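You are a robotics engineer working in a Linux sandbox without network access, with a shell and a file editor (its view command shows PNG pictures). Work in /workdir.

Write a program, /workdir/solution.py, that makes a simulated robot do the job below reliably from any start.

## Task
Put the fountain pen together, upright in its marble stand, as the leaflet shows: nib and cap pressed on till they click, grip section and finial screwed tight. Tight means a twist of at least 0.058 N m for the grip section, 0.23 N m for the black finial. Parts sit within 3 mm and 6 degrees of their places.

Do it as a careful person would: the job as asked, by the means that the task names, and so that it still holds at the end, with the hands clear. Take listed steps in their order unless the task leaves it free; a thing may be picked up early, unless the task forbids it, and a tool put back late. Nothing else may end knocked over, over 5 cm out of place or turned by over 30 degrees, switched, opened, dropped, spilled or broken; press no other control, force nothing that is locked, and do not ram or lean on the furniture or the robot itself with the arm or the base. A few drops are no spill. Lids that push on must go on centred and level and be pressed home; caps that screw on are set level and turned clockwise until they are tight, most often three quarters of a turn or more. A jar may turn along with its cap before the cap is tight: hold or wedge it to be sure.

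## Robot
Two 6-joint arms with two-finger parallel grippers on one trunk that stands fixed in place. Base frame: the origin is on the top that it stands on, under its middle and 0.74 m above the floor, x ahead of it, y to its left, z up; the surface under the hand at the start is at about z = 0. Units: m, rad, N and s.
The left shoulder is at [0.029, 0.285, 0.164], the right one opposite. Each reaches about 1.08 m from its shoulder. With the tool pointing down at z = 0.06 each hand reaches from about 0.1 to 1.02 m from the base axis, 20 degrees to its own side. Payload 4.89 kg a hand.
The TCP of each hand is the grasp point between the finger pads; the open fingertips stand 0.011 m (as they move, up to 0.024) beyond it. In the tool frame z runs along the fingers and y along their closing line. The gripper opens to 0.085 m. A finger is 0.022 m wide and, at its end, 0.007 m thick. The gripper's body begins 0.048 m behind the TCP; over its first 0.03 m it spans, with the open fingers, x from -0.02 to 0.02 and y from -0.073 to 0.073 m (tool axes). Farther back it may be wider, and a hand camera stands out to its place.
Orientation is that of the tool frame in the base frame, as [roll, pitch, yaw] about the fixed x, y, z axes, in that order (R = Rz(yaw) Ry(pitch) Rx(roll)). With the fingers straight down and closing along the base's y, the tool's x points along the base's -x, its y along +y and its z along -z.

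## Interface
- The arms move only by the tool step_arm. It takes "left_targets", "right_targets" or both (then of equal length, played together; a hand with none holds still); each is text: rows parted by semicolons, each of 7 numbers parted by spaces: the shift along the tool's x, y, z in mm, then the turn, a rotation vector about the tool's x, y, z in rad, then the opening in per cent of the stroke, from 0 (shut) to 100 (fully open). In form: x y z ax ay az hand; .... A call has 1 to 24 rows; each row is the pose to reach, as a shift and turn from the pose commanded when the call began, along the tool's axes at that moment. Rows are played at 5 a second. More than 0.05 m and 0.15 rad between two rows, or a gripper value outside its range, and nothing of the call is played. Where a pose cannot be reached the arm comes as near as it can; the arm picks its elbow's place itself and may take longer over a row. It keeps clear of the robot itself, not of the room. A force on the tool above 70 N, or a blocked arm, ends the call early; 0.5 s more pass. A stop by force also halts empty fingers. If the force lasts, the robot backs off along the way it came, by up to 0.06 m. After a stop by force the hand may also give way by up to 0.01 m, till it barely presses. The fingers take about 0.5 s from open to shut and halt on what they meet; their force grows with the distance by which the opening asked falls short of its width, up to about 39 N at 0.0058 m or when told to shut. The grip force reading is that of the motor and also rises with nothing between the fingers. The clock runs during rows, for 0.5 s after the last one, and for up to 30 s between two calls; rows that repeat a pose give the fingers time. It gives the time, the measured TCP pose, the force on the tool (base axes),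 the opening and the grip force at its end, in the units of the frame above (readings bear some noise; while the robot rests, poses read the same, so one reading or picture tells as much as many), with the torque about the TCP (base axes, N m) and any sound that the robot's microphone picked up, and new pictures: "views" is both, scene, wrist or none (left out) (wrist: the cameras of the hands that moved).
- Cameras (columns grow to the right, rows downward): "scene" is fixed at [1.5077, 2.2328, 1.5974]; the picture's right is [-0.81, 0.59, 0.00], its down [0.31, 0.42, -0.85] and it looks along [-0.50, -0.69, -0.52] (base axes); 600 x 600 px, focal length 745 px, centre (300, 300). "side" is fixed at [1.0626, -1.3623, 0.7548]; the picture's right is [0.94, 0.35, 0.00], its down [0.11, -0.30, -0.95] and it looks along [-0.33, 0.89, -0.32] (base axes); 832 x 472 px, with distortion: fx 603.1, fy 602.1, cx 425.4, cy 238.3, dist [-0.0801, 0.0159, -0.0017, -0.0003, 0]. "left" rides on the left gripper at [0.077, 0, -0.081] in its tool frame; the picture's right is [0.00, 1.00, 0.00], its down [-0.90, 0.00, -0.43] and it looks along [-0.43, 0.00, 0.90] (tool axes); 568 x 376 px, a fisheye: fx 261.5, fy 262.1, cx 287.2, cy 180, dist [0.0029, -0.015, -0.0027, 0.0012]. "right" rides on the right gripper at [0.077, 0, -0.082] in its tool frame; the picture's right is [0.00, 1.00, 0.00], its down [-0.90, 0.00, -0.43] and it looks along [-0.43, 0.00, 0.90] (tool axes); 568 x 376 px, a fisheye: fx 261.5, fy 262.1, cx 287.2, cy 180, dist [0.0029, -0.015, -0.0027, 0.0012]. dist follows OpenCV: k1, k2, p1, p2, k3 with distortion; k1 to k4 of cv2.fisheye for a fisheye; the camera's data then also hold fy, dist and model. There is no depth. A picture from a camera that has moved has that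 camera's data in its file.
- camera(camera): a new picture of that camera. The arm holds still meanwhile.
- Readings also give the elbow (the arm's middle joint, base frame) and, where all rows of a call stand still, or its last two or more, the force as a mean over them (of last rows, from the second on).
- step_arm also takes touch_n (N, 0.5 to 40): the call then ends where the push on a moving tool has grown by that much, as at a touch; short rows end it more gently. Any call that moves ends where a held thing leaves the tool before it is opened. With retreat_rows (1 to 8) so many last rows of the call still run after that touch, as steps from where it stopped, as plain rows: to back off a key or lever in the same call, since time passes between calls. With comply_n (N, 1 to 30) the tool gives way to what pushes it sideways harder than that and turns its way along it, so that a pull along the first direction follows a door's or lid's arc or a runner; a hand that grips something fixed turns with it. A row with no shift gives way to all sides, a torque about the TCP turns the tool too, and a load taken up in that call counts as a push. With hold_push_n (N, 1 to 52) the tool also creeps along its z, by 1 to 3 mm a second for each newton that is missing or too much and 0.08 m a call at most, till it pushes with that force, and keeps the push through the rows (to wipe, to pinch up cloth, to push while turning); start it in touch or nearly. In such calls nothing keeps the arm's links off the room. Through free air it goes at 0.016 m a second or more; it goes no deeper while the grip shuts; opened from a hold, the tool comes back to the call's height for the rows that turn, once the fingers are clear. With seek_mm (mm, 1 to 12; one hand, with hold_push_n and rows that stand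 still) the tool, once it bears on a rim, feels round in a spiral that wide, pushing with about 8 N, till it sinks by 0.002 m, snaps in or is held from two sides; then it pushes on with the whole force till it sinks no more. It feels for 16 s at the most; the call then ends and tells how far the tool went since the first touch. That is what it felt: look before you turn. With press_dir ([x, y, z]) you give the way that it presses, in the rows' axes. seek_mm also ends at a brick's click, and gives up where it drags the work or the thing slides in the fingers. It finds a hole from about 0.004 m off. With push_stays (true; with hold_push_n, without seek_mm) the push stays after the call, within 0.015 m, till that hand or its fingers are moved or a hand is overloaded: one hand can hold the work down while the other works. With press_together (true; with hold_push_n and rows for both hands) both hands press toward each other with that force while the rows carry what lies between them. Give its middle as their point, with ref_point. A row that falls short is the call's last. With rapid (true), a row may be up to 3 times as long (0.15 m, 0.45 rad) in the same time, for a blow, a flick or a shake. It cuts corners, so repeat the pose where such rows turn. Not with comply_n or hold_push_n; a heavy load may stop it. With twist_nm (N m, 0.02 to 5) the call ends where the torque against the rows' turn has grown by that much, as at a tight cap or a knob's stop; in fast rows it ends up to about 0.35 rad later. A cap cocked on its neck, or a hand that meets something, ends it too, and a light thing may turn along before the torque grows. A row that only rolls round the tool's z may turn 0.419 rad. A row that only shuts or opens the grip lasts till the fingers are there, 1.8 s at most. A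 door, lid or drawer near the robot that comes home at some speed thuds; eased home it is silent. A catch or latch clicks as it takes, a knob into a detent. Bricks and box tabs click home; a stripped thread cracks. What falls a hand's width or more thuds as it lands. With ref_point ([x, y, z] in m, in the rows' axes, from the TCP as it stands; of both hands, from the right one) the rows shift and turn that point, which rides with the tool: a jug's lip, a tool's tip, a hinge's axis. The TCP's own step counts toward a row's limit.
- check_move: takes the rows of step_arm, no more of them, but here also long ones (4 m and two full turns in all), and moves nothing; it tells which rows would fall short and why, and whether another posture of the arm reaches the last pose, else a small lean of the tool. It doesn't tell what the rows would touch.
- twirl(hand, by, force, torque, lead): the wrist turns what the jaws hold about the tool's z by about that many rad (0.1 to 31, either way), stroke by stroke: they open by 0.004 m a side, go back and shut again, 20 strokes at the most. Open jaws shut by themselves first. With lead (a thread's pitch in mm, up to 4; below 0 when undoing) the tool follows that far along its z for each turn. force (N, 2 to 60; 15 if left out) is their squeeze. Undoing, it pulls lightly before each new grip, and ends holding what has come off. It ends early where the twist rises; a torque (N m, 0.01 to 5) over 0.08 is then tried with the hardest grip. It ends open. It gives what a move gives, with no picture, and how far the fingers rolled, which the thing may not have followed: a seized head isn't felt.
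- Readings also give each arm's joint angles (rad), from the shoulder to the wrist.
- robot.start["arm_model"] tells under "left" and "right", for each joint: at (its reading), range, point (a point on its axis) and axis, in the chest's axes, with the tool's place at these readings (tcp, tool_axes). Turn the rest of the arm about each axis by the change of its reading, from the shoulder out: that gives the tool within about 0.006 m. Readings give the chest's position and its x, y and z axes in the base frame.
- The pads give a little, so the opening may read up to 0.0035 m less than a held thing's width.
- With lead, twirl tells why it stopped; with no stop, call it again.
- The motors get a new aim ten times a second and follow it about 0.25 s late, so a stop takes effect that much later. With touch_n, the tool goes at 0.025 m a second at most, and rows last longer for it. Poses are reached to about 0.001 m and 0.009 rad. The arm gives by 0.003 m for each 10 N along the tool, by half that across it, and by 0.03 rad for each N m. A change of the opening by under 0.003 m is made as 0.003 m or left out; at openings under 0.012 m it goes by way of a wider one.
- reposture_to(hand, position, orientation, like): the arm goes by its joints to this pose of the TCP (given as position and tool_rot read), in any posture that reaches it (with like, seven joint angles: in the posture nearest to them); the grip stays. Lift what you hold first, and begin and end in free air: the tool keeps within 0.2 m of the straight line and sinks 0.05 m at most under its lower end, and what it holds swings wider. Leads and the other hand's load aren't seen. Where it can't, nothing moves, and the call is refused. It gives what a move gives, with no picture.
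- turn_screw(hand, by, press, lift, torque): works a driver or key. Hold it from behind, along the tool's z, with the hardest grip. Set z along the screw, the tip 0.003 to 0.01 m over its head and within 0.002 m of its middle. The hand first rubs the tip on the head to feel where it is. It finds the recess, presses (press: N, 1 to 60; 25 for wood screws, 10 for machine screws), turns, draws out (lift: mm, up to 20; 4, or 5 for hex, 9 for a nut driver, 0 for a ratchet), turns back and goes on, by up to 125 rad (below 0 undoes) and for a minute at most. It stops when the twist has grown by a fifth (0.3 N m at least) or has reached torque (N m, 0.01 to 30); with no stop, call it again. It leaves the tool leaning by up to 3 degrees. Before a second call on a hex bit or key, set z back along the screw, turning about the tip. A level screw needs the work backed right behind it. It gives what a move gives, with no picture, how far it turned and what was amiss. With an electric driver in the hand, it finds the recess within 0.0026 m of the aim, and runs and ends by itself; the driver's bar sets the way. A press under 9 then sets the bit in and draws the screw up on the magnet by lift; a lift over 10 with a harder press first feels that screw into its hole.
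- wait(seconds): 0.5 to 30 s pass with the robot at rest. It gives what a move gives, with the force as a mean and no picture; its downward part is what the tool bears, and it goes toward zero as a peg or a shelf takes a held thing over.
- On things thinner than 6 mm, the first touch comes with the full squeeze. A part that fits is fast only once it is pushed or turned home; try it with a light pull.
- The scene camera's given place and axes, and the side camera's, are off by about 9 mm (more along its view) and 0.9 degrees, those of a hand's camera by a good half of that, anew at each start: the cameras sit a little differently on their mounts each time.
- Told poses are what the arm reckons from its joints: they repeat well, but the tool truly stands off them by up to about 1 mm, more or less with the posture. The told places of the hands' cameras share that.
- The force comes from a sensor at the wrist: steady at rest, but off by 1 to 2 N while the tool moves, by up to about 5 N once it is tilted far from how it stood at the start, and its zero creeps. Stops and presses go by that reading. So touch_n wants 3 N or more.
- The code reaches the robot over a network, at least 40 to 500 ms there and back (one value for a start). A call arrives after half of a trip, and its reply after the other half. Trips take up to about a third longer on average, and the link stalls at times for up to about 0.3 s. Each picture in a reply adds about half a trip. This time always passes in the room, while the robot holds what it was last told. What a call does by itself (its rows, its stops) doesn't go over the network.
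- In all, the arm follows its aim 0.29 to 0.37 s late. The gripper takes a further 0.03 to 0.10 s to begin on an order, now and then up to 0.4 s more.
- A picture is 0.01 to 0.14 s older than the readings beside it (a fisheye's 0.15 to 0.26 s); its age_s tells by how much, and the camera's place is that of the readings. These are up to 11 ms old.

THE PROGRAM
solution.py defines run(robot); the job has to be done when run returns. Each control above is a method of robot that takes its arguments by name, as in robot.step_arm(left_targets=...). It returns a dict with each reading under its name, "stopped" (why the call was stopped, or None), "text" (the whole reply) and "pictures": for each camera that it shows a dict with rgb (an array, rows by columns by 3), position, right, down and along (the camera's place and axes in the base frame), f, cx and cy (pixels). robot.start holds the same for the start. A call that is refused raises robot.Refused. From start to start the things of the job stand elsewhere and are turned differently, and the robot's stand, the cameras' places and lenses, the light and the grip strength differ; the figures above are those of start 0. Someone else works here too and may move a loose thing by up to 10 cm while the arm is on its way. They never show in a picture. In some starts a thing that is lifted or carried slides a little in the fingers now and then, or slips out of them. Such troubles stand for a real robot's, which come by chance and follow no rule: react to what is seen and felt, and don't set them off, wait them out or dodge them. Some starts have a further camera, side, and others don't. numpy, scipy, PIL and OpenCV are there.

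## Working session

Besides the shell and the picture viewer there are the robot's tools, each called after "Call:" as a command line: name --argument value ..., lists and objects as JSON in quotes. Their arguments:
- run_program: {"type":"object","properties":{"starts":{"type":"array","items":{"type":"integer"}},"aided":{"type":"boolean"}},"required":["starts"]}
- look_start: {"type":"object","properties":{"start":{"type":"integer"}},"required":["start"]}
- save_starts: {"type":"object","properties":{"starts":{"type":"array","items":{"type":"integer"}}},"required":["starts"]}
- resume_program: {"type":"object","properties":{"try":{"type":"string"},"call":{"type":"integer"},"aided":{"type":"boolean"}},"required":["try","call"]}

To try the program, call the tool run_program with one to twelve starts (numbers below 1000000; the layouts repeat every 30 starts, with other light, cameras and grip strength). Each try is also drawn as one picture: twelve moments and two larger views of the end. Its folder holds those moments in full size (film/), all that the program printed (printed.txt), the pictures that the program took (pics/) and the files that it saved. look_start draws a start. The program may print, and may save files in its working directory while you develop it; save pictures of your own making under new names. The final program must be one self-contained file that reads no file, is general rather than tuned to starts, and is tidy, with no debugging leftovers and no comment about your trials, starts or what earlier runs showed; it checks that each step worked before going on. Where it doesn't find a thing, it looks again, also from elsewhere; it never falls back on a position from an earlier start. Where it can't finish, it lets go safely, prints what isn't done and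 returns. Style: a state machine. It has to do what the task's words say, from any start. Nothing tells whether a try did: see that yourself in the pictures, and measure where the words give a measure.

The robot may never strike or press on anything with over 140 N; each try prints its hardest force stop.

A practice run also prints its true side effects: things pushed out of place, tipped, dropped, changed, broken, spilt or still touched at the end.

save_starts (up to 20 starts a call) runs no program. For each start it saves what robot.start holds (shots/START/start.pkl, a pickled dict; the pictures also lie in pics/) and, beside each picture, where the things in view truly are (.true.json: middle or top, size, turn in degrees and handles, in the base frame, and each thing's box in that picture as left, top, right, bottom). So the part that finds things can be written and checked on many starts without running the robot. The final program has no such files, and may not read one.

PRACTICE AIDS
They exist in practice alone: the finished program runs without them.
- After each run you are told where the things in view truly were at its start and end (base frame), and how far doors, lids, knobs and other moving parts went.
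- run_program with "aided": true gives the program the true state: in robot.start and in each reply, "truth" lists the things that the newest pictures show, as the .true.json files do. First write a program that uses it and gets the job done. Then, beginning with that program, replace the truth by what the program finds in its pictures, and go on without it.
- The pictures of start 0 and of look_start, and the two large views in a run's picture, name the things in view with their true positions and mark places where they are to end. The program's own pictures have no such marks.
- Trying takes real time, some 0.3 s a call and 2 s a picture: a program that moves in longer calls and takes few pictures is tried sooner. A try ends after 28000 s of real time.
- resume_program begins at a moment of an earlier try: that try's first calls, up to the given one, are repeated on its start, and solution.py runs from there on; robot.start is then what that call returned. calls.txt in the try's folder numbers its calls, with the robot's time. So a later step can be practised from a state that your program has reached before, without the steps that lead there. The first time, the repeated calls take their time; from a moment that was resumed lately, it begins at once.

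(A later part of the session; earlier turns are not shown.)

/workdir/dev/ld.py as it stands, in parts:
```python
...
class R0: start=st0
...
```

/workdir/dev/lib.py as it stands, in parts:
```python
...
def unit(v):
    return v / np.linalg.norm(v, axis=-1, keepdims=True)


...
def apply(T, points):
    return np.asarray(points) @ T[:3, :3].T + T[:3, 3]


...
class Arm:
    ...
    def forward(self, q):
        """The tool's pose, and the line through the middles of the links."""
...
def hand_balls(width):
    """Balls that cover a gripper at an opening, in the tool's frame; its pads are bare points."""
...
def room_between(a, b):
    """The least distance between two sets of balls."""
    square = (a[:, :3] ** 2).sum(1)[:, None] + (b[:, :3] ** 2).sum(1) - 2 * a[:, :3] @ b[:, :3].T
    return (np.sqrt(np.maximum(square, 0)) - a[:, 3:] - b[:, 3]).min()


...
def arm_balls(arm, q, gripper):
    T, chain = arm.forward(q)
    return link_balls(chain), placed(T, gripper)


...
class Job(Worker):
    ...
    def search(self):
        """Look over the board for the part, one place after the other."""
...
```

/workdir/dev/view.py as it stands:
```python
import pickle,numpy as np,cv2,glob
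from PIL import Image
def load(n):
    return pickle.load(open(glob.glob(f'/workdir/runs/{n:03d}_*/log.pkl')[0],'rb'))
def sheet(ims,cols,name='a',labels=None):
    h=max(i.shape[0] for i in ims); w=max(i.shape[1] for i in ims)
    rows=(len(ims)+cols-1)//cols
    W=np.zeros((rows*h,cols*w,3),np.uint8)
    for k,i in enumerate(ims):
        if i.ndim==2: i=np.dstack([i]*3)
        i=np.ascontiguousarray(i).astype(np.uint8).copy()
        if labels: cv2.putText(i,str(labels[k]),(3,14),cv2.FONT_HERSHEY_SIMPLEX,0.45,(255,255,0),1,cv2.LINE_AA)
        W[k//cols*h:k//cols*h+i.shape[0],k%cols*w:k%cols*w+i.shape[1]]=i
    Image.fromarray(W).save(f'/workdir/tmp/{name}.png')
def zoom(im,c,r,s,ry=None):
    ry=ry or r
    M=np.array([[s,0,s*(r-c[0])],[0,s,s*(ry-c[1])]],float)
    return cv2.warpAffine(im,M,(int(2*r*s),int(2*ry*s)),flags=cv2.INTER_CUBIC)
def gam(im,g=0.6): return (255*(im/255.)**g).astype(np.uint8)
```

```bash
cd /workdir/dev; cat > p11.py <<'E'
exec(open('/workdir/dev/ld.py').read())
import re
out,model=pickle.load(open('/workdir/tmp/cm.pkl','rb'))
rig=Rig(R0); L,Rr=rig.arms['left'],rig.arms['right']; G=hand_balls(STROKE)
S=[]
for t,qs,qr,r in out:
    m=re.search(r'row (\d+)',r); first=int(m.group(1))-1 if m else len(qs)
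    if t=='self':
        if m:
            q=qs[first]; a=np.vstack(arm_balls(L,q,G)); D=np.linalg.norm(a[56:,None,:3]-a[:41,:3],axis=2)-a[56:,3:]-a[:41,3]; i,k=np.unravel_index(D.argmin(),D.shape)
            T,ch=L.forward(q); print('self',q.round(2),round(D.min()*1e3),i-7,k,(apply(inv(T),a[56+i,:3])*1e3).round(),'r0 %.2f'%np.min(np.hypot(a[41:,0],a[41:,1])-a[41:,3]), 'up %d'%(room_between(a[41:],a[:28])*1e3))
        continue
    if m and first>6: S.append((np.vstack(arm_balls(L,qs[first-1],G)),np.vstack(arm_balls(L,qs[first],G)),Rr.forward(qr)[1]))
S.append((np.vstack(arm_balls(L,np.array([0.754,0.155,1.909,1.206,2.642,-2.609]),G)),)*2+(Rr.forward(np.array([0.344,1.075,0.684,0.195,0.677,0.003]))[1],))
for a,b,ch in S:
    side=unit(ch[1]-ch[2]); e=ch[2]; up=unit(ch[1]-ch[0]); 
    seg=np.c_[e+np.outer(np.linspace(0,0.138,15),side),np.full(15,0.064)]
    D=np.linalg.norm(a[:,None,:3]-seg[:,:3],axis=2)-a[:,3:]-seg[:,3]; i,k=np.unravel_index(D.argmin(),D.shape)
    if D.min()<0.06:
        n=unit(a[i,:3]-seg[k,:3]); p=a[i,:3]-n*a[i,3]-e
        print(i,'side %.0f radial %.0f (along up %.0f) d %.0f..%.0f'%(p@side*1e3,np.linalg.norm(p-side*(p@side))*1e3,p@up*1e3,D.min()*1e3,room_between(b,seg)*1e3),end=' | ')
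E
python p11.py
```

```text
self [ 0.31  0.08  1.83  2.84  2.58 -2.4 ] 21 165 40 [-10. -65. -80.] r0 0.38 up 265
self [0.3  0.44 0.85 0.   2.26 2.01] -15 69 35 [-12.  67. -33.] r0 0.47 up 122
self [ 0.8   0.98  1.1   3.22  2.6  -2.19] 20 165 40 [-10. -65. -80.] r0 0.42 up 277
self [0.85 0.51 2.07 3.12 2.63 0.68] 18 81 40 [ 10.  65. -80.] r0 0.18 up 231
self [ 0.82  0.88  1.75  4.36  2.61 -0.11] 2 181 40 [ 83.   0. -92.] r0 0.24 up 185
self [-0.92 -0.16  2.23  0.83  1.33 -0.11] 17 54 2 [11. 50. 12.] r0 0.44 up 16
self [0.3  0.96 0.62 0.08 2.23 0.93] -4 79 36 [ 10.  68. -57.] r0 0.59 up 158
self [-0.97 -0.21  2.5   1.29  1.04  0.63] 23 74 0 [-10.  70. -46.] r0 0.42 up 22
self [ 0.67  0.51  1.8   2.64  2.57 -2.23] 23 165 40 [-10. -65. -80.] r0 0.30 up 266
240 side 180 radial 53 (along up 27) d 4..-2 | 231 side 118 radial 76 (along up 35) d 12..6 | 55 side 144 radial 77 (along up 41) d 13..7 | 46 side 184 radial 65 (along up 6) d 15..10 | 55 side 179 radial 71 (along up 28) d 18..12 | 55 side 144 radial 75 (along up 17) d 12..6 | 241 side 208 radial 37 (along up 33) d 15..10 | 141 side 195 radial 55 (along up 31) d 16..8 | 48 side 196 radial 60 (along up 10) d 19..13 | 51 side 156 radial 66 (along up 34) d 4..-3 | 55 side 155 radial 82 (along up 6) d 19..14 | 244 side 182 radial 83 (along up -16) d 30..26 | 55 side 164 radial 70 (along up 19) d 11..5 | 57 side 147 radial 67 (along up 37) d 4..-3 | 244 side 145 radial 116 (along up -20) d 53..51 | 55 side 185 radial 58 (along up 41) d 11..5 | 244 side 155 radial 83 (along up 5) d 20..15 | 55 side 188 radial 54 (along up 31) d 9..3 | 55 side 179 radial 75 (along up 12) d 21..16 | 55 side 181 radial 68 (along up 22) d 17..11 | 60 side 207 radial 59 (along up 21) d 27..21 | 244 side 178 radial 72 (along up -4) d 18..13 | 136 side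 206 radial 62 (along up 6) d 28..21 | 55 side 166 radial 60 (along up 36) d 2..-4 | 51 side 151 radial 80 (along up 40) d 17..10 | 48 side 159 radial 64 (along up 29) d 4..-5 | 244 side 205 radial 59 (along up 4) d 25..19 | 55 side 177 radial 66 (along up 24) d 13..7 | 55 side 138 radial 86 (along up -6) d 22..18 | 59 side 177 radial 57 (along up 46) d 5..-2 | 51 side 155 radial 66 (along up 23) d 4..-3 | 244 side 92 radial 78 (along up 27) d 14..8 | 57 side 126 radial 64 (along up 62) d 0..-6 | 244 side 120 radial 74 (along up 23) d 10..5 | 55 side 186 radial 59 (along up 32) d 12..6 | 55 side 141 radial 65 (along up 50) d 1..-6 | 55 side 141 radial 77 (along up 21) d 14..8 | 241 side 169 radial 55 (along up 27) d -1..-7 | 55 side 127 radial 82 (along up 29) d 18..13 | 55 side 120 radial 68 (along up 43) d 4..-3 | 55 side 128 radial 73 (along up 41) d 9..-2 | 55 side 164 radial 58 (along up 53) d -0..-7 | 55 side 171 radial 65 (along up 28) d 9..2 | 55 side 180 radial 66 (along up 31) d 14..7 | 55 side 174 radial 66 (along up 39) d 11..5 | 55 side 164 radial 68 (along up 45) d 9..1 | 55 side 171 radial 56 (along up 49) d 1..-4 | 55 side 247 radial 27 (along up -16) d 48..48 | 
```

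```bash
cd /workdir && ls -la src dev && wc -l src/*.py && ls
```

```text
dev:
total 388
drwxr-xr-x 3 agent agent   4096 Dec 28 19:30 .
drwxr-xr-x 9 agent agent   4096 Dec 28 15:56 ..
drwxr-xr-x 2 agent agent   4096 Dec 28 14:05 __pycache__
-rw-r--r-- 1 agent agent    705 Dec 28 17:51 a1.py
-rw-r--r-- 1 agent agent   3133 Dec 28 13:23 base.py
-rw-r--r-- 1 agent agent    262 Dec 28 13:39 build.py
-rw-r--r-- 1 agent agent    986 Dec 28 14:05 c1.py
-rw-r--r-- 1 agent agent    352 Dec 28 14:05 c10.py
-rw-r--r-- 1 agent agent   1516 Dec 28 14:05 c11.py
-rw-r--r-- 1 agent agent   1068 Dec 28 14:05 c12.py
-rw-r--r-- 1 agent agent    635 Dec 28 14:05 c13.py
-rw-r--r-- 1 agent agent   1417 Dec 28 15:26 c14.py
-rw-r--r-- 1 agent agent    191 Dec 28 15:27 c15.py
-rw-r--r-- 1 agent agent   2054 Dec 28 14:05 c2.py
-rw-r--r-- 1 agent agent   1049 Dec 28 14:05 c3.py
-rw-r--r-- 1 agent agent   1587 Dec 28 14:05 c4.py
-rw-r--r-- 1 agent agent    369 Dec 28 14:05 c5.py
-rw-r--r-- 1 agent agent   1365 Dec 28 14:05 c6.py
-rw-r--r-- 1 agent agent    654 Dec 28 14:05 c7.py
-rw-r--r-- 1 agent agent   1308 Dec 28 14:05 c8.py
-rw-r--r-- 1 agent agent   1485 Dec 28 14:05 c9.py
-rw-r--r-- 1 agent agent    353 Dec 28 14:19 drv.py
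-rw-r--r-- 1 agent agent    821 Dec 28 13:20 e1.py
-rw-r--r-- 1 agent agent    347 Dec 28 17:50 ed.py
-rw-r--r-- 1 agent agent  10543 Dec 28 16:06 exp.py
-rw-r--r-- 1 agent agent   1354 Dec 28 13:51 f1.py
-rw-r--r-- 1 agent agent   1497 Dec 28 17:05 g1.py
-rw-r--r-- 1 agent agent   1113 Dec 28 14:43 g2.py
-rw-r--r-- 1 agent agent   1337 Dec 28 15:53 g3.py
-rw-r--r-- 1 agent agent    868 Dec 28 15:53 g4.py
-rw-r--r-- 1 agent agent    610 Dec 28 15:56 g5.py
-rw-r--r-- 1 agent agent   1250 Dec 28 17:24 g6.py
-rw-r--r-- 1 agent agent   1252 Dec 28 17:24 g7.py
-rw-r--r-- 1 agent agent    720 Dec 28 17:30 g8.py
-rw-r--r-- 1 agent agent   6191 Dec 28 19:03 job.py
-rw-r--r-- 1 agent agent   2517 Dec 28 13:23 kin.py
-rw-r--r-- 1 agent agent   1659 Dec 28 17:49 ld.py
-rw-r--r-- 1 agent agent 112088 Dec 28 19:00 lib.py
-rw-r--r-- 1 agent agent   2413 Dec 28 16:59 n1.py
-rw-r--r-- 1 agent agent   1243 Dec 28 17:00 n2.py
-rw-r--r-- 1 agent agent    965 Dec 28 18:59 off.py
-rw-r--r-- 1 agent agent   1240 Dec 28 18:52 p1.py
-rw-r--r-- 1 agent agent   1518 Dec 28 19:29 p10.py
-rw-r--r-- 1 agent agent   1512 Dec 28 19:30 p11.py
-rw-r--r-- 1 agent agent    295 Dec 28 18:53 p2.py
-rw-r--r-- 1 agent agent    732 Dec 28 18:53 p3.py
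-rw-r--r-- 1 agent agent    569 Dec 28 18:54 p4.py
-rw-r--r-- 1 agent agent   1254 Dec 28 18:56 p5.py
-rw-r--r-- 1 agent agent    524 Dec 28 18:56 p6.py
-rw-r--r-- 1 agent agent   1251 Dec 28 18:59 p7.py
-rw-r--r-- 1 agent agent   1257 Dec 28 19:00 p8.py
-rw-r--r-- 1 agent agent    574 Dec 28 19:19 p9.py
-rw-r--r-- 1 agent agent    711 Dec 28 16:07 sv.py
-rw-r--r-- 1 agent agent    605 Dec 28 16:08 t1.py
-rw-r--r-- 1 agent agent    506 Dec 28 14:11 t2.py
-rw-r--r-- 1 agent agent    887 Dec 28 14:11 t3.py
-rw-r--r-- 1 agent agent    538 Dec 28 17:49 tl.py
-rw-r--r-- 1 agent agent    498 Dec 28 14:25 v1.py
-rw-r--r-- 1 agent agent    390 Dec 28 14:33 v2.py
-rw-r--r-- 1 agent agent   1959 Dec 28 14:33 v3.py
-rw-r--r-- 1 agent agent    767 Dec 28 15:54 v4.py
-rw-r--r-- 1 agent agent    554 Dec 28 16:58 v5.py
-rw-r--r-- 1 agent agent    485 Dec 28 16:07 v6.py
-rw-r--r-- 1 agent agent    724 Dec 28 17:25 v7.py
-rw-r--r-- 1 agent agent   5582 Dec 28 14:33 vdev.py
-rw-r--r-- 1 agent agent    953 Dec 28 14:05 view.py

src:
total 136
drwxr-xr-x 2 agent agent  4096 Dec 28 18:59 .
drwxr-xr-x 9 agent agent  4096 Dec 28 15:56 ..
-rw-r--r-- 1 agent agent  2577 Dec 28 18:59 s00_head.py
-rw-r--r-- 1 agent agent  7921 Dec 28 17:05 s10_shape.py
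-rw-r--r-- 1 agent agent  7868 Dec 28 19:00 s20_things.py
-rw-r--r-- 1 agent agent 11434 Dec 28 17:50 s30_view.py
-rw-r--r-- 1 agent agent  7414 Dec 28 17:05 s40_arm.py
-rw-r--r-- 1 agent agent  4303 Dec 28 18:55 s50_rig.py
-rw-r--r-- 1 agent agent  7892 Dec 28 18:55 s60_plan.py
-rw-r--r-- 1 agent agent 13419 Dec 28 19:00 s70_find.py
-rw-r--r-- 1 agent agent  2687 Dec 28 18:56 s75_pen.py
-rw-r--r-- 1 agent agent 18003 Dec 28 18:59 s80_grasp.py
-rw-r--r-- 1 agent agent  8441 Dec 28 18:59 s85_work.py
-rw-r--r-- 1 agent agent 20129 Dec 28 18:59 s90_job.py
   109 src/s00_head.py
   143 src/s10_shape.py
   134 src/s20_things.py
   216 src/s30_view.py
   140 src/s40_arm.py
    99 src/s50_rig.py
   162 src/s60_plan.py
   260 src/s70_find.py
    46 src/s75_pen.py
   312 src/s80_grasp.py
   176 src/s85_work.py
   405 src/s90_job.py
  2202 total
dev
pics
runs
shots
solution.py
src
start0
tmp
truth.txt
```

```bash
cd /workdir && cat src/s00_head.py src/s10_shape.py src/s20_things.py
```

```text
import collections
import contextlib
import dataclasses
import enum
import functools
import itertools

import cv2
import numpy as np
from scipy.spatial.transform import Rotation

MM = 0.001
EX, EY, EZ = np.eye(3)
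HANDS = ("left", "right")
OTHER = {"left": "right", "right": "left"}
SIDE = {"left": 1, "right": -1}


# ---------------------------------------------------------------------------
# Poses, as 4 x 4 matrices
# ---------------------------------------------------------------------------

def unit(v):
    return v / np.linalg.norm(v, axis=-1, keepdims=True)


def rot(vector):
    return cv2.Rodrigues(np.array(vector, float))[0]


def rotvec(R):
    return Rotation.from_matrix(R[:3, :3]).as_rotvec()


def pose(p=(0, 0, 0), R=None):
    T = np.eye(4)
    T[:3, 3] = p
    if R is not None:
        T[:3, :3] = R
    return T


def turn(axis, degrees):
    return pose(R=rot(np.asarray(axis) * np.radians(degrees)))


def nudge(six):
    """The pose of a shift and a rotation vector."""
    return pose(six[:3], rot(six[3:]))


def inv(T):
    return pose(-T[:3, :3].T @ T[:3, 3], T[:3, :3].T)


def apply(T, points):
    return np.asarray(points) @ T[:3, :3].T + T[:3, 3]


def shifted(T, by):
    return pose(by) @ T


def axes(z, x):
    """Axes with the given z, and with x as near as can be to the given one."""
    z = unit(np.asarray(z, float))
    y = unit(np.cross(z, x))
    return np.column_stack([np.cross(y, z), y, z])


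def heading(degrees):
    return np.array([np.cos(np.radians(degrees)), np.sin(np.radians(degrees)), 0.0])


def azimuth_of(vector):
    return np.degrees(np.arctan2(vector[1], vector[0]))


def angle(a, b):
    return np.degrees(np.arctan2(np.linalg.norm(np.cross(a, b)), a @ b))


def ramp(value, zero, one):
    return np.clip((value - zero) / (one - zero), 0, 1)


def backed(T, by):
    return T @ pose(-by * EZ)


def aimed(azimuth, lean, spin=0.0):
    """Tool leaning from straight down toward an azimuth; at spin 0 its camera trails."""
    down = pose(R=np.diag([-1.0, 1.0, -1.0]))
    return turn(EZ, azimuth) @ turn(EY, -lean) @ down @ turn(EZ, spin)


def grid(*ranges):
    """All combinations of some values, one to a row."""
    return np.stack(np.meshgrid(*ranges, indexing="ij"), -1).reshape(-1, len(ranges))


def about(point, six):
    """A shift, and a turn about a point."""
    return pose(point) @ nudge(six) @ pose(-np.asarray(point))


def blend(A, B, t):
    """The pose a share t of the way from A to B."""
    return pose(A[:3, 3] + t * (B[:3, 3] - A[:3, 3]), A[:3, :3] @ rot(t * rotvec(inv(A) @ B)))


# ---------------------------------------------------------------------------
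# Shapes: turned profiles and boxes, each face with its material
# ---------------------------------------------------------------------------

VOID, MAT, GOLD, TEAL, BLACK, WOOD, BLUE, WHITE, PAD, DIM = range(10)
# Colours relative to the mat's.  Nothing is assumed about VOID; DIM faces give no edges.
COLOURS = np.array([[1, 1, 1], [1, 1, 1], [1.4, 1.0, 0.2], [0.15, 0.85, 0.7], [0.2, 0.18, 0.18],
                    [1.5, 1.05, 0.62], [0.2, 0.2, 0.7], [1.7, 1.5, 1.3], [0.2, 0.17, 0.15], [1, 1, 1]])
BOX_EDGES = [(axis, np.roll([0, a, b], axis)) for axis in range(3) for a in (-1, 1) for b in (-1, 1)]


class Shape:
    """profile: (radius, height, material up to the next point) about z.
    boxes: (x0, x1, y0, y1, z0, z1, material).  All in millimetres.
    extras: further (shape, pose) pairs; these poses may also squash.
    shell: only the half of the profile toward x is there, and it is dark inside."""

    def __init__(self, profile=(), boxes=(), extras=(), shell=False):
        self.shell = shell
        profile = np.array(profile, float).reshape(-1, 3)
        boxes = np.array(boxes, float).reshape(-1, 7)
        self.rz = profile[:, :2] * MM
        self.ring_material = profile[:-1, 2].astype(int)
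        self.low = np.minimum(boxes[:, 0:6:2], boxes[:, 1:6:2]) * MM
        self.high = np.maximum(boxes[:, 0:6:2], boxes[:, 1:6:2]) * MM
        self.box_material = boxes[:, 6].astype(int)
        self.extras = [(shape, T, np.linalg.inv(T)) for shape, T in extras]
        r, z = self.rz.T
        corners = np.vstack([np.c_[r, r, z], np.c_[-r, -r, z], self.low, self.high]
                            + [apply(T, shape.bounds) for shape, T in extras])
        self.bounds = np.array([corners.min(0), corners.max(0)])
        self.middle = self.bounds.mean(0)
        self.reach = np.linalg.norm(self.bounds[1] - self.middle)

    def drums(self):
        """(middle height, radius, half height) of drums that cover what is turned."""
        drums = [((z0 + z1) / 2, max(r0, r1), (z1 - z0) / 2) for (r0, z0), (r1, z1) in zip(self.rz, self.rz[1:]) if z1 > z0]
        return drums + [drum for shape, _, _ in self.extras for drum in shape.drums()]

    def boxes(self):
        return list(zip((self.low + self.high) / 2, (self.high - self.low) / 2))

    def balls(self):
        """Bare points on the shape, for when it is carried."""
        points = [(r * np.cos(phi), r * np.sin(phi), z + end * half) for z, r, half in self.drums()
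                  for end in (-1, 1) for phi in np.arange(6) * np.pi / 3]
        points += [middle + half * [1, side, end] for middle, half in self.boxes() for side in (-1, 1) for end in (-1, 0)]
        return np.c_[points, np.zeros(len(points))]

    def skin(self):
        """Points all over the shape, two millimetres apart or so."""
        points = [r * heading(phi) + z * EZ for a, b in zip(self.rz, self.rz[1:])
                  for r, z in np.linspace(a, b, int(np.linalg.norm(b - a) / 0.002) + 2) for phi in range(0, 360, 15)]
        points += [point for low, high in zip(self.low, self.high)
                   for point in grid(*[np.linspace(a, b, int((b - a) / 0.002) + 2) for a, b in zip(low, high)])]
        return np.vstack([points] + [apply(T, shape.skin()) for shape, T, _ in self.extras])

    def cast(self, eye, rays):
        """Distance to the first face that each ray meets, and that face's material."""
        hits, materials = [], []
        if len(self.rz):
            r0, z0 = self.rz[:-1].T
            dr, dz = np.diff(self.rz, axis=0).T
            k = dz * r0 + dr * (eye[2] - z0)
            up = rays[:, 2:]
            a = dz ** 2 * (rays[:, :2] ** 2).sum(1, keepdims=True) - dr ** 2 * up ** 2
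            b = dz ** 2 * (rays[:, :2] @ eye[:2])[:, None] - dr * up * k
            c = dz ** 2 * (eye[:2] @ eye[:2]) - k ** 2
            root = np.sqrt(np.maximum(b * b - a * c, 0))
            length = np.hypot(dr, dz)
            for sign in (-1, 1):
                t = (sign * root - b) / np.where(np.abs(a) < 1e-20, 1e-20, a)
                r = np.hypot(eye[0] + t * rays[:, :1], eye[1] + t * rays[:, 1:2]) - r0
                z = eye[2] + t * up - z0
                share = (r * dr + z * dz) / length ** 2
                on = (t > 0) & (share >= 0) & (share <= 1) & (np.abs(r * dz - z * dr) < 1e-6 * length)
                if self.shell:
                    on &= eye[0] + t * rays[:, :1] > 0
                hits.append(np.where(on, t, np.inf))
                materials.append(np.where(self.shell and sign > 0, BLACK, self.ring_material))
        if len(self.low):
            step = np.where(np.abs(rays) < 1e-12, 1e-12, rays)[:, None]
            t0, t1 = (self.low - eye) / step, (self.high - eye) / step
            enter, leave = np.minimum(t0, t1).max(2), np.maximum(t0, t1).min(2)
            hits.append(np.where((enter < leave) & (enter > 0), enter, np.inf))
            materials.append(self.box_material)
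        hits = np.hstack(hits)
        depth, material = hits.min(1), np.concatenate(materials)[hits.argmin(1)]
        for shape, _, into in self.extras:
            t, m = shape.cast(apply(into, eye), rays @ into[:3, :3].T)
            depth, material = np.minimum(t, depth), np.where(t < depth, m, material)
        return depth, material

    def outline(self, eye, gap):
        """Points about a gap apart on all rims, flanks and box edges, with their tangents."""
        points, tangents = [np.zeros((0, 3))], [np.zeros((0, 3))]

        def line(a, b):
            length = np.linalg.norm(b - a)
            n = min(int(length / gap + 0.5), 30)
            points.append(a + np.outer((np.arange(n) + 0.5) / max(n, 1), b - a))
            tangents.append(np.tile((b - a) / length, (n, 1)))

        for r, z in self.rz[self.rz[:, 0] > 0]:
            phi = np.linspace(0, 2 * np.pi, int(np.clip(2 * np.pi * r / gap, 8, 72)), endpoint=False)
            points.append(np.c_[r * np.cos(phi), r * np.sin(phi), np.full(len(phi), z)])
            tangents.append(np.c_[-np.sin(phi), np.cos(phi), 0 * phi])
        for (r0, z0), (r1, z1) in zip(self.rz[:-1], self.rz[1:]):
            if z1 <= z0:
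                continue
            cosine = (r0 + (r1 - r0) / (z1 - z0) * (eye[2] - z0)) / (np.hypot(*eye[:2]) + 1e-9)
            for sign in (-1, 1) if abs(cosine) < 1 else ():
                side = heading(np.degrees(np.arctan2(eye[1], eye[0]) + sign * np.arccos(cosine)))
                line(r0 * side + z0 * EZ, r1 * side + z1 * EZ)
            for side in (EY, -EY) if self.shell else ():
                line(r0 * side + z0 * EZ, r1 * side + z1 * EZ)
        for low, high, material in zip(self.low, self.high, self.box_material):
            for axis, signs in BOX_EDGES if material != DIM else ():
                start = np.where(signs > 0, high, low)
                line(start, np.where(np.arange(3) == axis, high, start))
        for shape, T, into in self.extras:
            more, directions = shape.outline(apply(into, eye), gap)
            points.append(apply(T, more))
            tangents.append(directions @ T[:3, :3].T)
        return np.vstack(points), np.vstack(tangents)


def trace(bodies, eye, rays):
    """Depth, material and index of the (shape, pose) body that each ray meets first."""
    depth = np.full(len(rays), np.inf)
    material = np.full(len(rays), VOID)
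    owner = np.full(len(rays), -1)
    for index, (shape, T) in enumerate(bodies):
        to_middle = apply(T, shape.middle) - eye
        near = np.flatnonzero(to_middle @ to_middle - (rays @ to_middle) ** 2 < shape.reach ** 2)
        if len(near):
            t, m = shape.cast(apply(inv(T), eye), rays[near] @ T[:3, :3])
            closer = t < depth[near]
            near = near[closer]
            depth[near], material[near], owner[near] = t[closer], m[closer], index
    return depth, material, owner


# ---------------------------------------------------------------------------
# The things.  Parts have z along the pen, from their lower end.  The board's
# frame lies on the mat under the stand's socket, with x toward its front.
# ---------------------------------------------------------------------------

def turned(*steps, bore=0.0, floor=0.0):
    """A profile from (radius, top, material) steps; a bore goes down to a floor, or through."""
    profile, z = [(bore if floor == 0 else 0, 0, steps[0][2])], 0
    for r, top, material in steps:
        profile += [(r, z, material), (r, top, material)]
        z = top
    profile.append((bore, z, material))
    if bore:
        profile += [(bore, floor, material), (0, floor, material)] if floor else [(bore, 0, material)]
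    return [point for point, following in zip(profile, profile[1:] + [()]) if point[:2] != following[:2]]


def peg(x, y, *steps):
    return Shape(turned(*[(*step, WOOD)[:3] for step in steps])), pose([x * MM, y * MM, 0])


def squashed(profile, scale, offset, shell=False):
    """A turned profile, flattened along x and set off the axis."""
    T = pose([offset * MM, 0, 0])
    T[0, 0] = scale
    return Shape(profile, shell=shell), T


MAT_TOP = 0.009
SHEET = Shape(boxes=[(-170, 190, -380, 380, -9, 0, MAT)])
MARBLE = Shape(boxes=[(-39.5, 39.5, -49.45, 49.45, 0, 22, WHITE)])
SOCKET = Shape([(11.9, 22, GOLD), (11.9, 51.8, GOLD), (8.4, 51.8, GOLD), (8.4, 26, GOLD), (0, 26, GOLD)])
PEGS = [peg(90, -120, (16, 25)), peg(90, -200, (11.6, 26)), peg(-10, -120, (8.5, 11.8), (8.4, 12, DIM), (5.5, 18, DIM)),
        peg(-10, -200, (11, 3), (3.5, 9)), peg(-10, 120, (6.9, 45), (2, 50)), peg(-10, 200, (6.9, 7), (2.5, 14)),
        peg(90, 120, (11, 3), (4.8, 15)), peg(90, 200, (13, 3), (6.7, 23))]
STAND = [(SOCKET, pose()), (MARBLE, pose())]
MAT_BOX = pose([0.01, 0, -0.05]), (0.18, 0.38, 0.05)
# What the arms keep clear of besides: the top, the leaflet and the counter (pose, half sizes, margin).
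SURROUNDINGS = [(pose([0, 0, -0.05 - MAT_TOP]), (0.8, 1.2, 0.05), 0.0),
                (pose([-0.168, 0, -MAT_TOP]) @ turn(EY, -30) @ pose([0, 0, 0.153]), (0.002, 0.21, 0.153), 0.002),
                (pose([-0.4, 0.93, 0.1]), (0.6, 0.3, 0.11), 0.015)]


@dataclasses.dataclass(eq=False)
class Part:
    """A part of the pen.  Lengths are given in millimetres; heights on the pen count from the mat."""

    name: str
    shape: Shape
    width: float            # between the jaws
    zone: tuple             # the stretch of its length that the pads may bear on
    lows: tuple             # the heights from which the pads may cover it; the first is for a hand from above
    leans: tuple            # angles between its axis and a tool that is to put it on
    entry: float            # the height of its foot where it first may touch the pen
    release: float          # the height of its foot where the hand lets go, if it doesn't touch sooner
    seat: float             # the height of its foot in its place
    rests: list             # the ways in which it can lie about
    slants: tuple = ()      # further ways, across the mat's edge or against something
    holder: tuple = None    # where it stands at first, if it has such a place
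    front: bool = False     # whether its x has to face the front
    pushes: tuple = ()      # for a click fit: the forces to try, one after the other
    thread: float = 0.0     # for a screw fit: the length of the thread,
    torques: tuple = ()     # and the twists to try for, down to the least that will do

    def __post_init__(self):
        for length in ("width", "zone", "lows", "entry", "release", "seat", "thread"):
            setattr(self, length, MM * np.array(getattr(self, length)))
        self.holder = None if self.holder is None else pose(np.array(self.holder) * MM)
        self.length, self.balls, self.skin = self.shape.bounds[1, 2], self.shape.balls(), self.shape.skin()

    def middle(self, T):
        return apply(T, self.shape.middle)


def lying(radius, roll=0.0, rise=0.0):
    return pose([0, 0, radius * MM * np.cos(np.radians(rise))]) @ turn(EY, 90 - rise) @ turn(EZ, roll)


def inverted(length):
    return pose([0, 0, length * MM]) @ turn(EY, 180)


BARREL = Part(
    "barrel", Shape([(0, 0, TEAL), (7.3, 0, TEAL), (7.7, 1, TEAL), (7.7, 65.6, TEAL), (6.05, 65.6, GOLD),
                     (6.05, 77, GOLD), (5, 79, GOLD), (4.4, 79, GOLD), (4.4, 12, GOLD), (0, 12, GOLD)]),
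    width=15.6, zone=(30, 65), lows=(48, 40), leans=(0, 15, 30, 45, 60, 75), entry=52, release=25.5, seat=26,
    rests=[lying(7.8), pose()], holder=(90, -120, 4))
CARTRIDGE = Part(
    "ink cartridge", Shape([(0, 0, BLUE), (3.45, 0, BLUE), (3.45, 65.3, WHITE), (2.4, 68, WHITE), (2.4, 73, WHITE),
                            (0, 73, WHITE)]),
    width=7, zone=(30, 65), lows=(57,), leans=(0, 15, 30, 45, 60, 90), entry=105, release=54, seat=38,
    rests=[lying(3.5)], holder=(90, -200, 4))
BAND = Part(
    "gold band", Shape(turned((9.55, 6, GOLD), bore=6.8)),
    width=19.4, zone=(0, 6), lows=(1.5, 0, -2), leans=(0, 15, 30, 45, 60), entry=111, release=93.5, seat=92,
    rests=[pose(), lying(9.7)], holder=(-10, -120, 12))
GRIP = Part(
    "grip section", Shape([(0, 0, BLACK), (7.45, 0, BLACK), (7.4, 8, BLACK), (6.95, 15, BLACK), (6.5, 22, BLACK),
                           (7.4, 26.7, BLACK), (7.1, 28, BLACK), (0, 28, BLACK)]),
    width=14.8, zone=(0, 12), lows=(4, 1), leans=(0, 45, 60, 75, 90), entry=111, release=101.3, seat=98,
    rests=[lying(7.4), pose(), inverted(28)], thread=4, torques=(0.16, 0.1))
NIB = Part(
    "gold nib", Shape([(0, 0, BLACK), (2.2, 0, BLACK), (2.8, 1, BLACK), (2.8, 9, BLACK), (4.9, 9, BLACK),
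                       (4.9, 17.8, BLACK), (0, 17.8, BLACK)],
                      extras=[squashed([(3.45, 17.8, GOLD), (4.15, 25.8, GOLD), (2.05, 33, GOLD), (0.2, 38.7, GOLD)],
                                       0.83, 0.55, shell=True),
                              squashed([(2.8, 17.8, BLACK), (1.7, 31, BLACK), (0, 31, BLACK)], 1.0, -0.4)]),
    width=9.8, zone=(9, 17.8), lows=(9.5,), leans=(0, 45, 55, 90), entry=126, release=121.8, seat=117,
    rests=[lying(4.8, roll) for roll in (103, -103, 0, 180)], front=True, pushes=(13, 20, 28))
CAP = Part(
    "cap", Shape([(0, 0, TEAL), (9.5, 0, TEAL), (9.5, 63.7, TEAL), (2.9, 63.7, GOLD), (2.9, 74.5, GOLD),
                  (2.2, 76, GOLD), (0, 76, GOLD)]),
    width=19, zone=(10, 63), lows=(40, 25), leans=(0, 45, 60, 75, 90), entry=128, release=98.5, seat=98,
    rests=[lying(9.5), pose()], pushes=(22, 32, 44))
CLIP = Part(
    "pocket clip", Shape(turned((9.6, 4.7, GOLD), bore=3.8),
                         boxes=[(9, 12.8, -2.4, 2.4, 1, 3.8, GOLD), (11.8, 12.9, -2.4, 2.4, -35, 1, GOLD),
                                (10.9, 13, -2.5, 2.5, -40, -35, GOLD)]),
    width=19.2, zone=(0, 4.7), lows=(1.2, -1.5), leans=(0, 45, 55, 70, 90), entry=174, release=167, seat=162,
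    rests=[lying(9.6, 51), lying(9.6, -51), lying(9.6, 115, 17), lying(9.6, -115, 17), lying(9.6, 180, 27),
           inverted(4.7)],
    slants=[lying(9.6, side * roll, rise) for side in (1, -1) for roll, rise in ((55, 13), (85, -5), (110, 28), (135, 8), (165, 38))],
    front=True)
FINIAL = Part(
    "black finial", Shape([(0, 0, BLACK), (8.9, 0, BLACK), (8.9, 10.5, BLACK), (7.8, 13.4, BLACK),
                           (5.4, 16.2, BLACK), (2.5, 17.7, BLACK), (0, 18, BLACK)]),
    width=17.8, zone=(0, 10.5), lows=(3, 0), leans=(0, 15, 30, 45, 60, 75, 90), entry=174, release=172.4, seat=166.8,
    rests=[pose(), lying(8.9), inverted(18)], thread=6, torques=(0.33, 0.28, 0.25))
PARTS = [BARREL, CARTRIDGE, BAND, GRIP, NIB, CAP, CLIP, FINIAL]
# While a part is screwed on, the other hand holds this part, at one of these heights.
COUNTERHOLD = {GRIP: (BARREL, (0.073, 0.069)), FINIAL: (CAP, (0.11, 0.1085, 0.107))}
PITCH = 1 * MM
```

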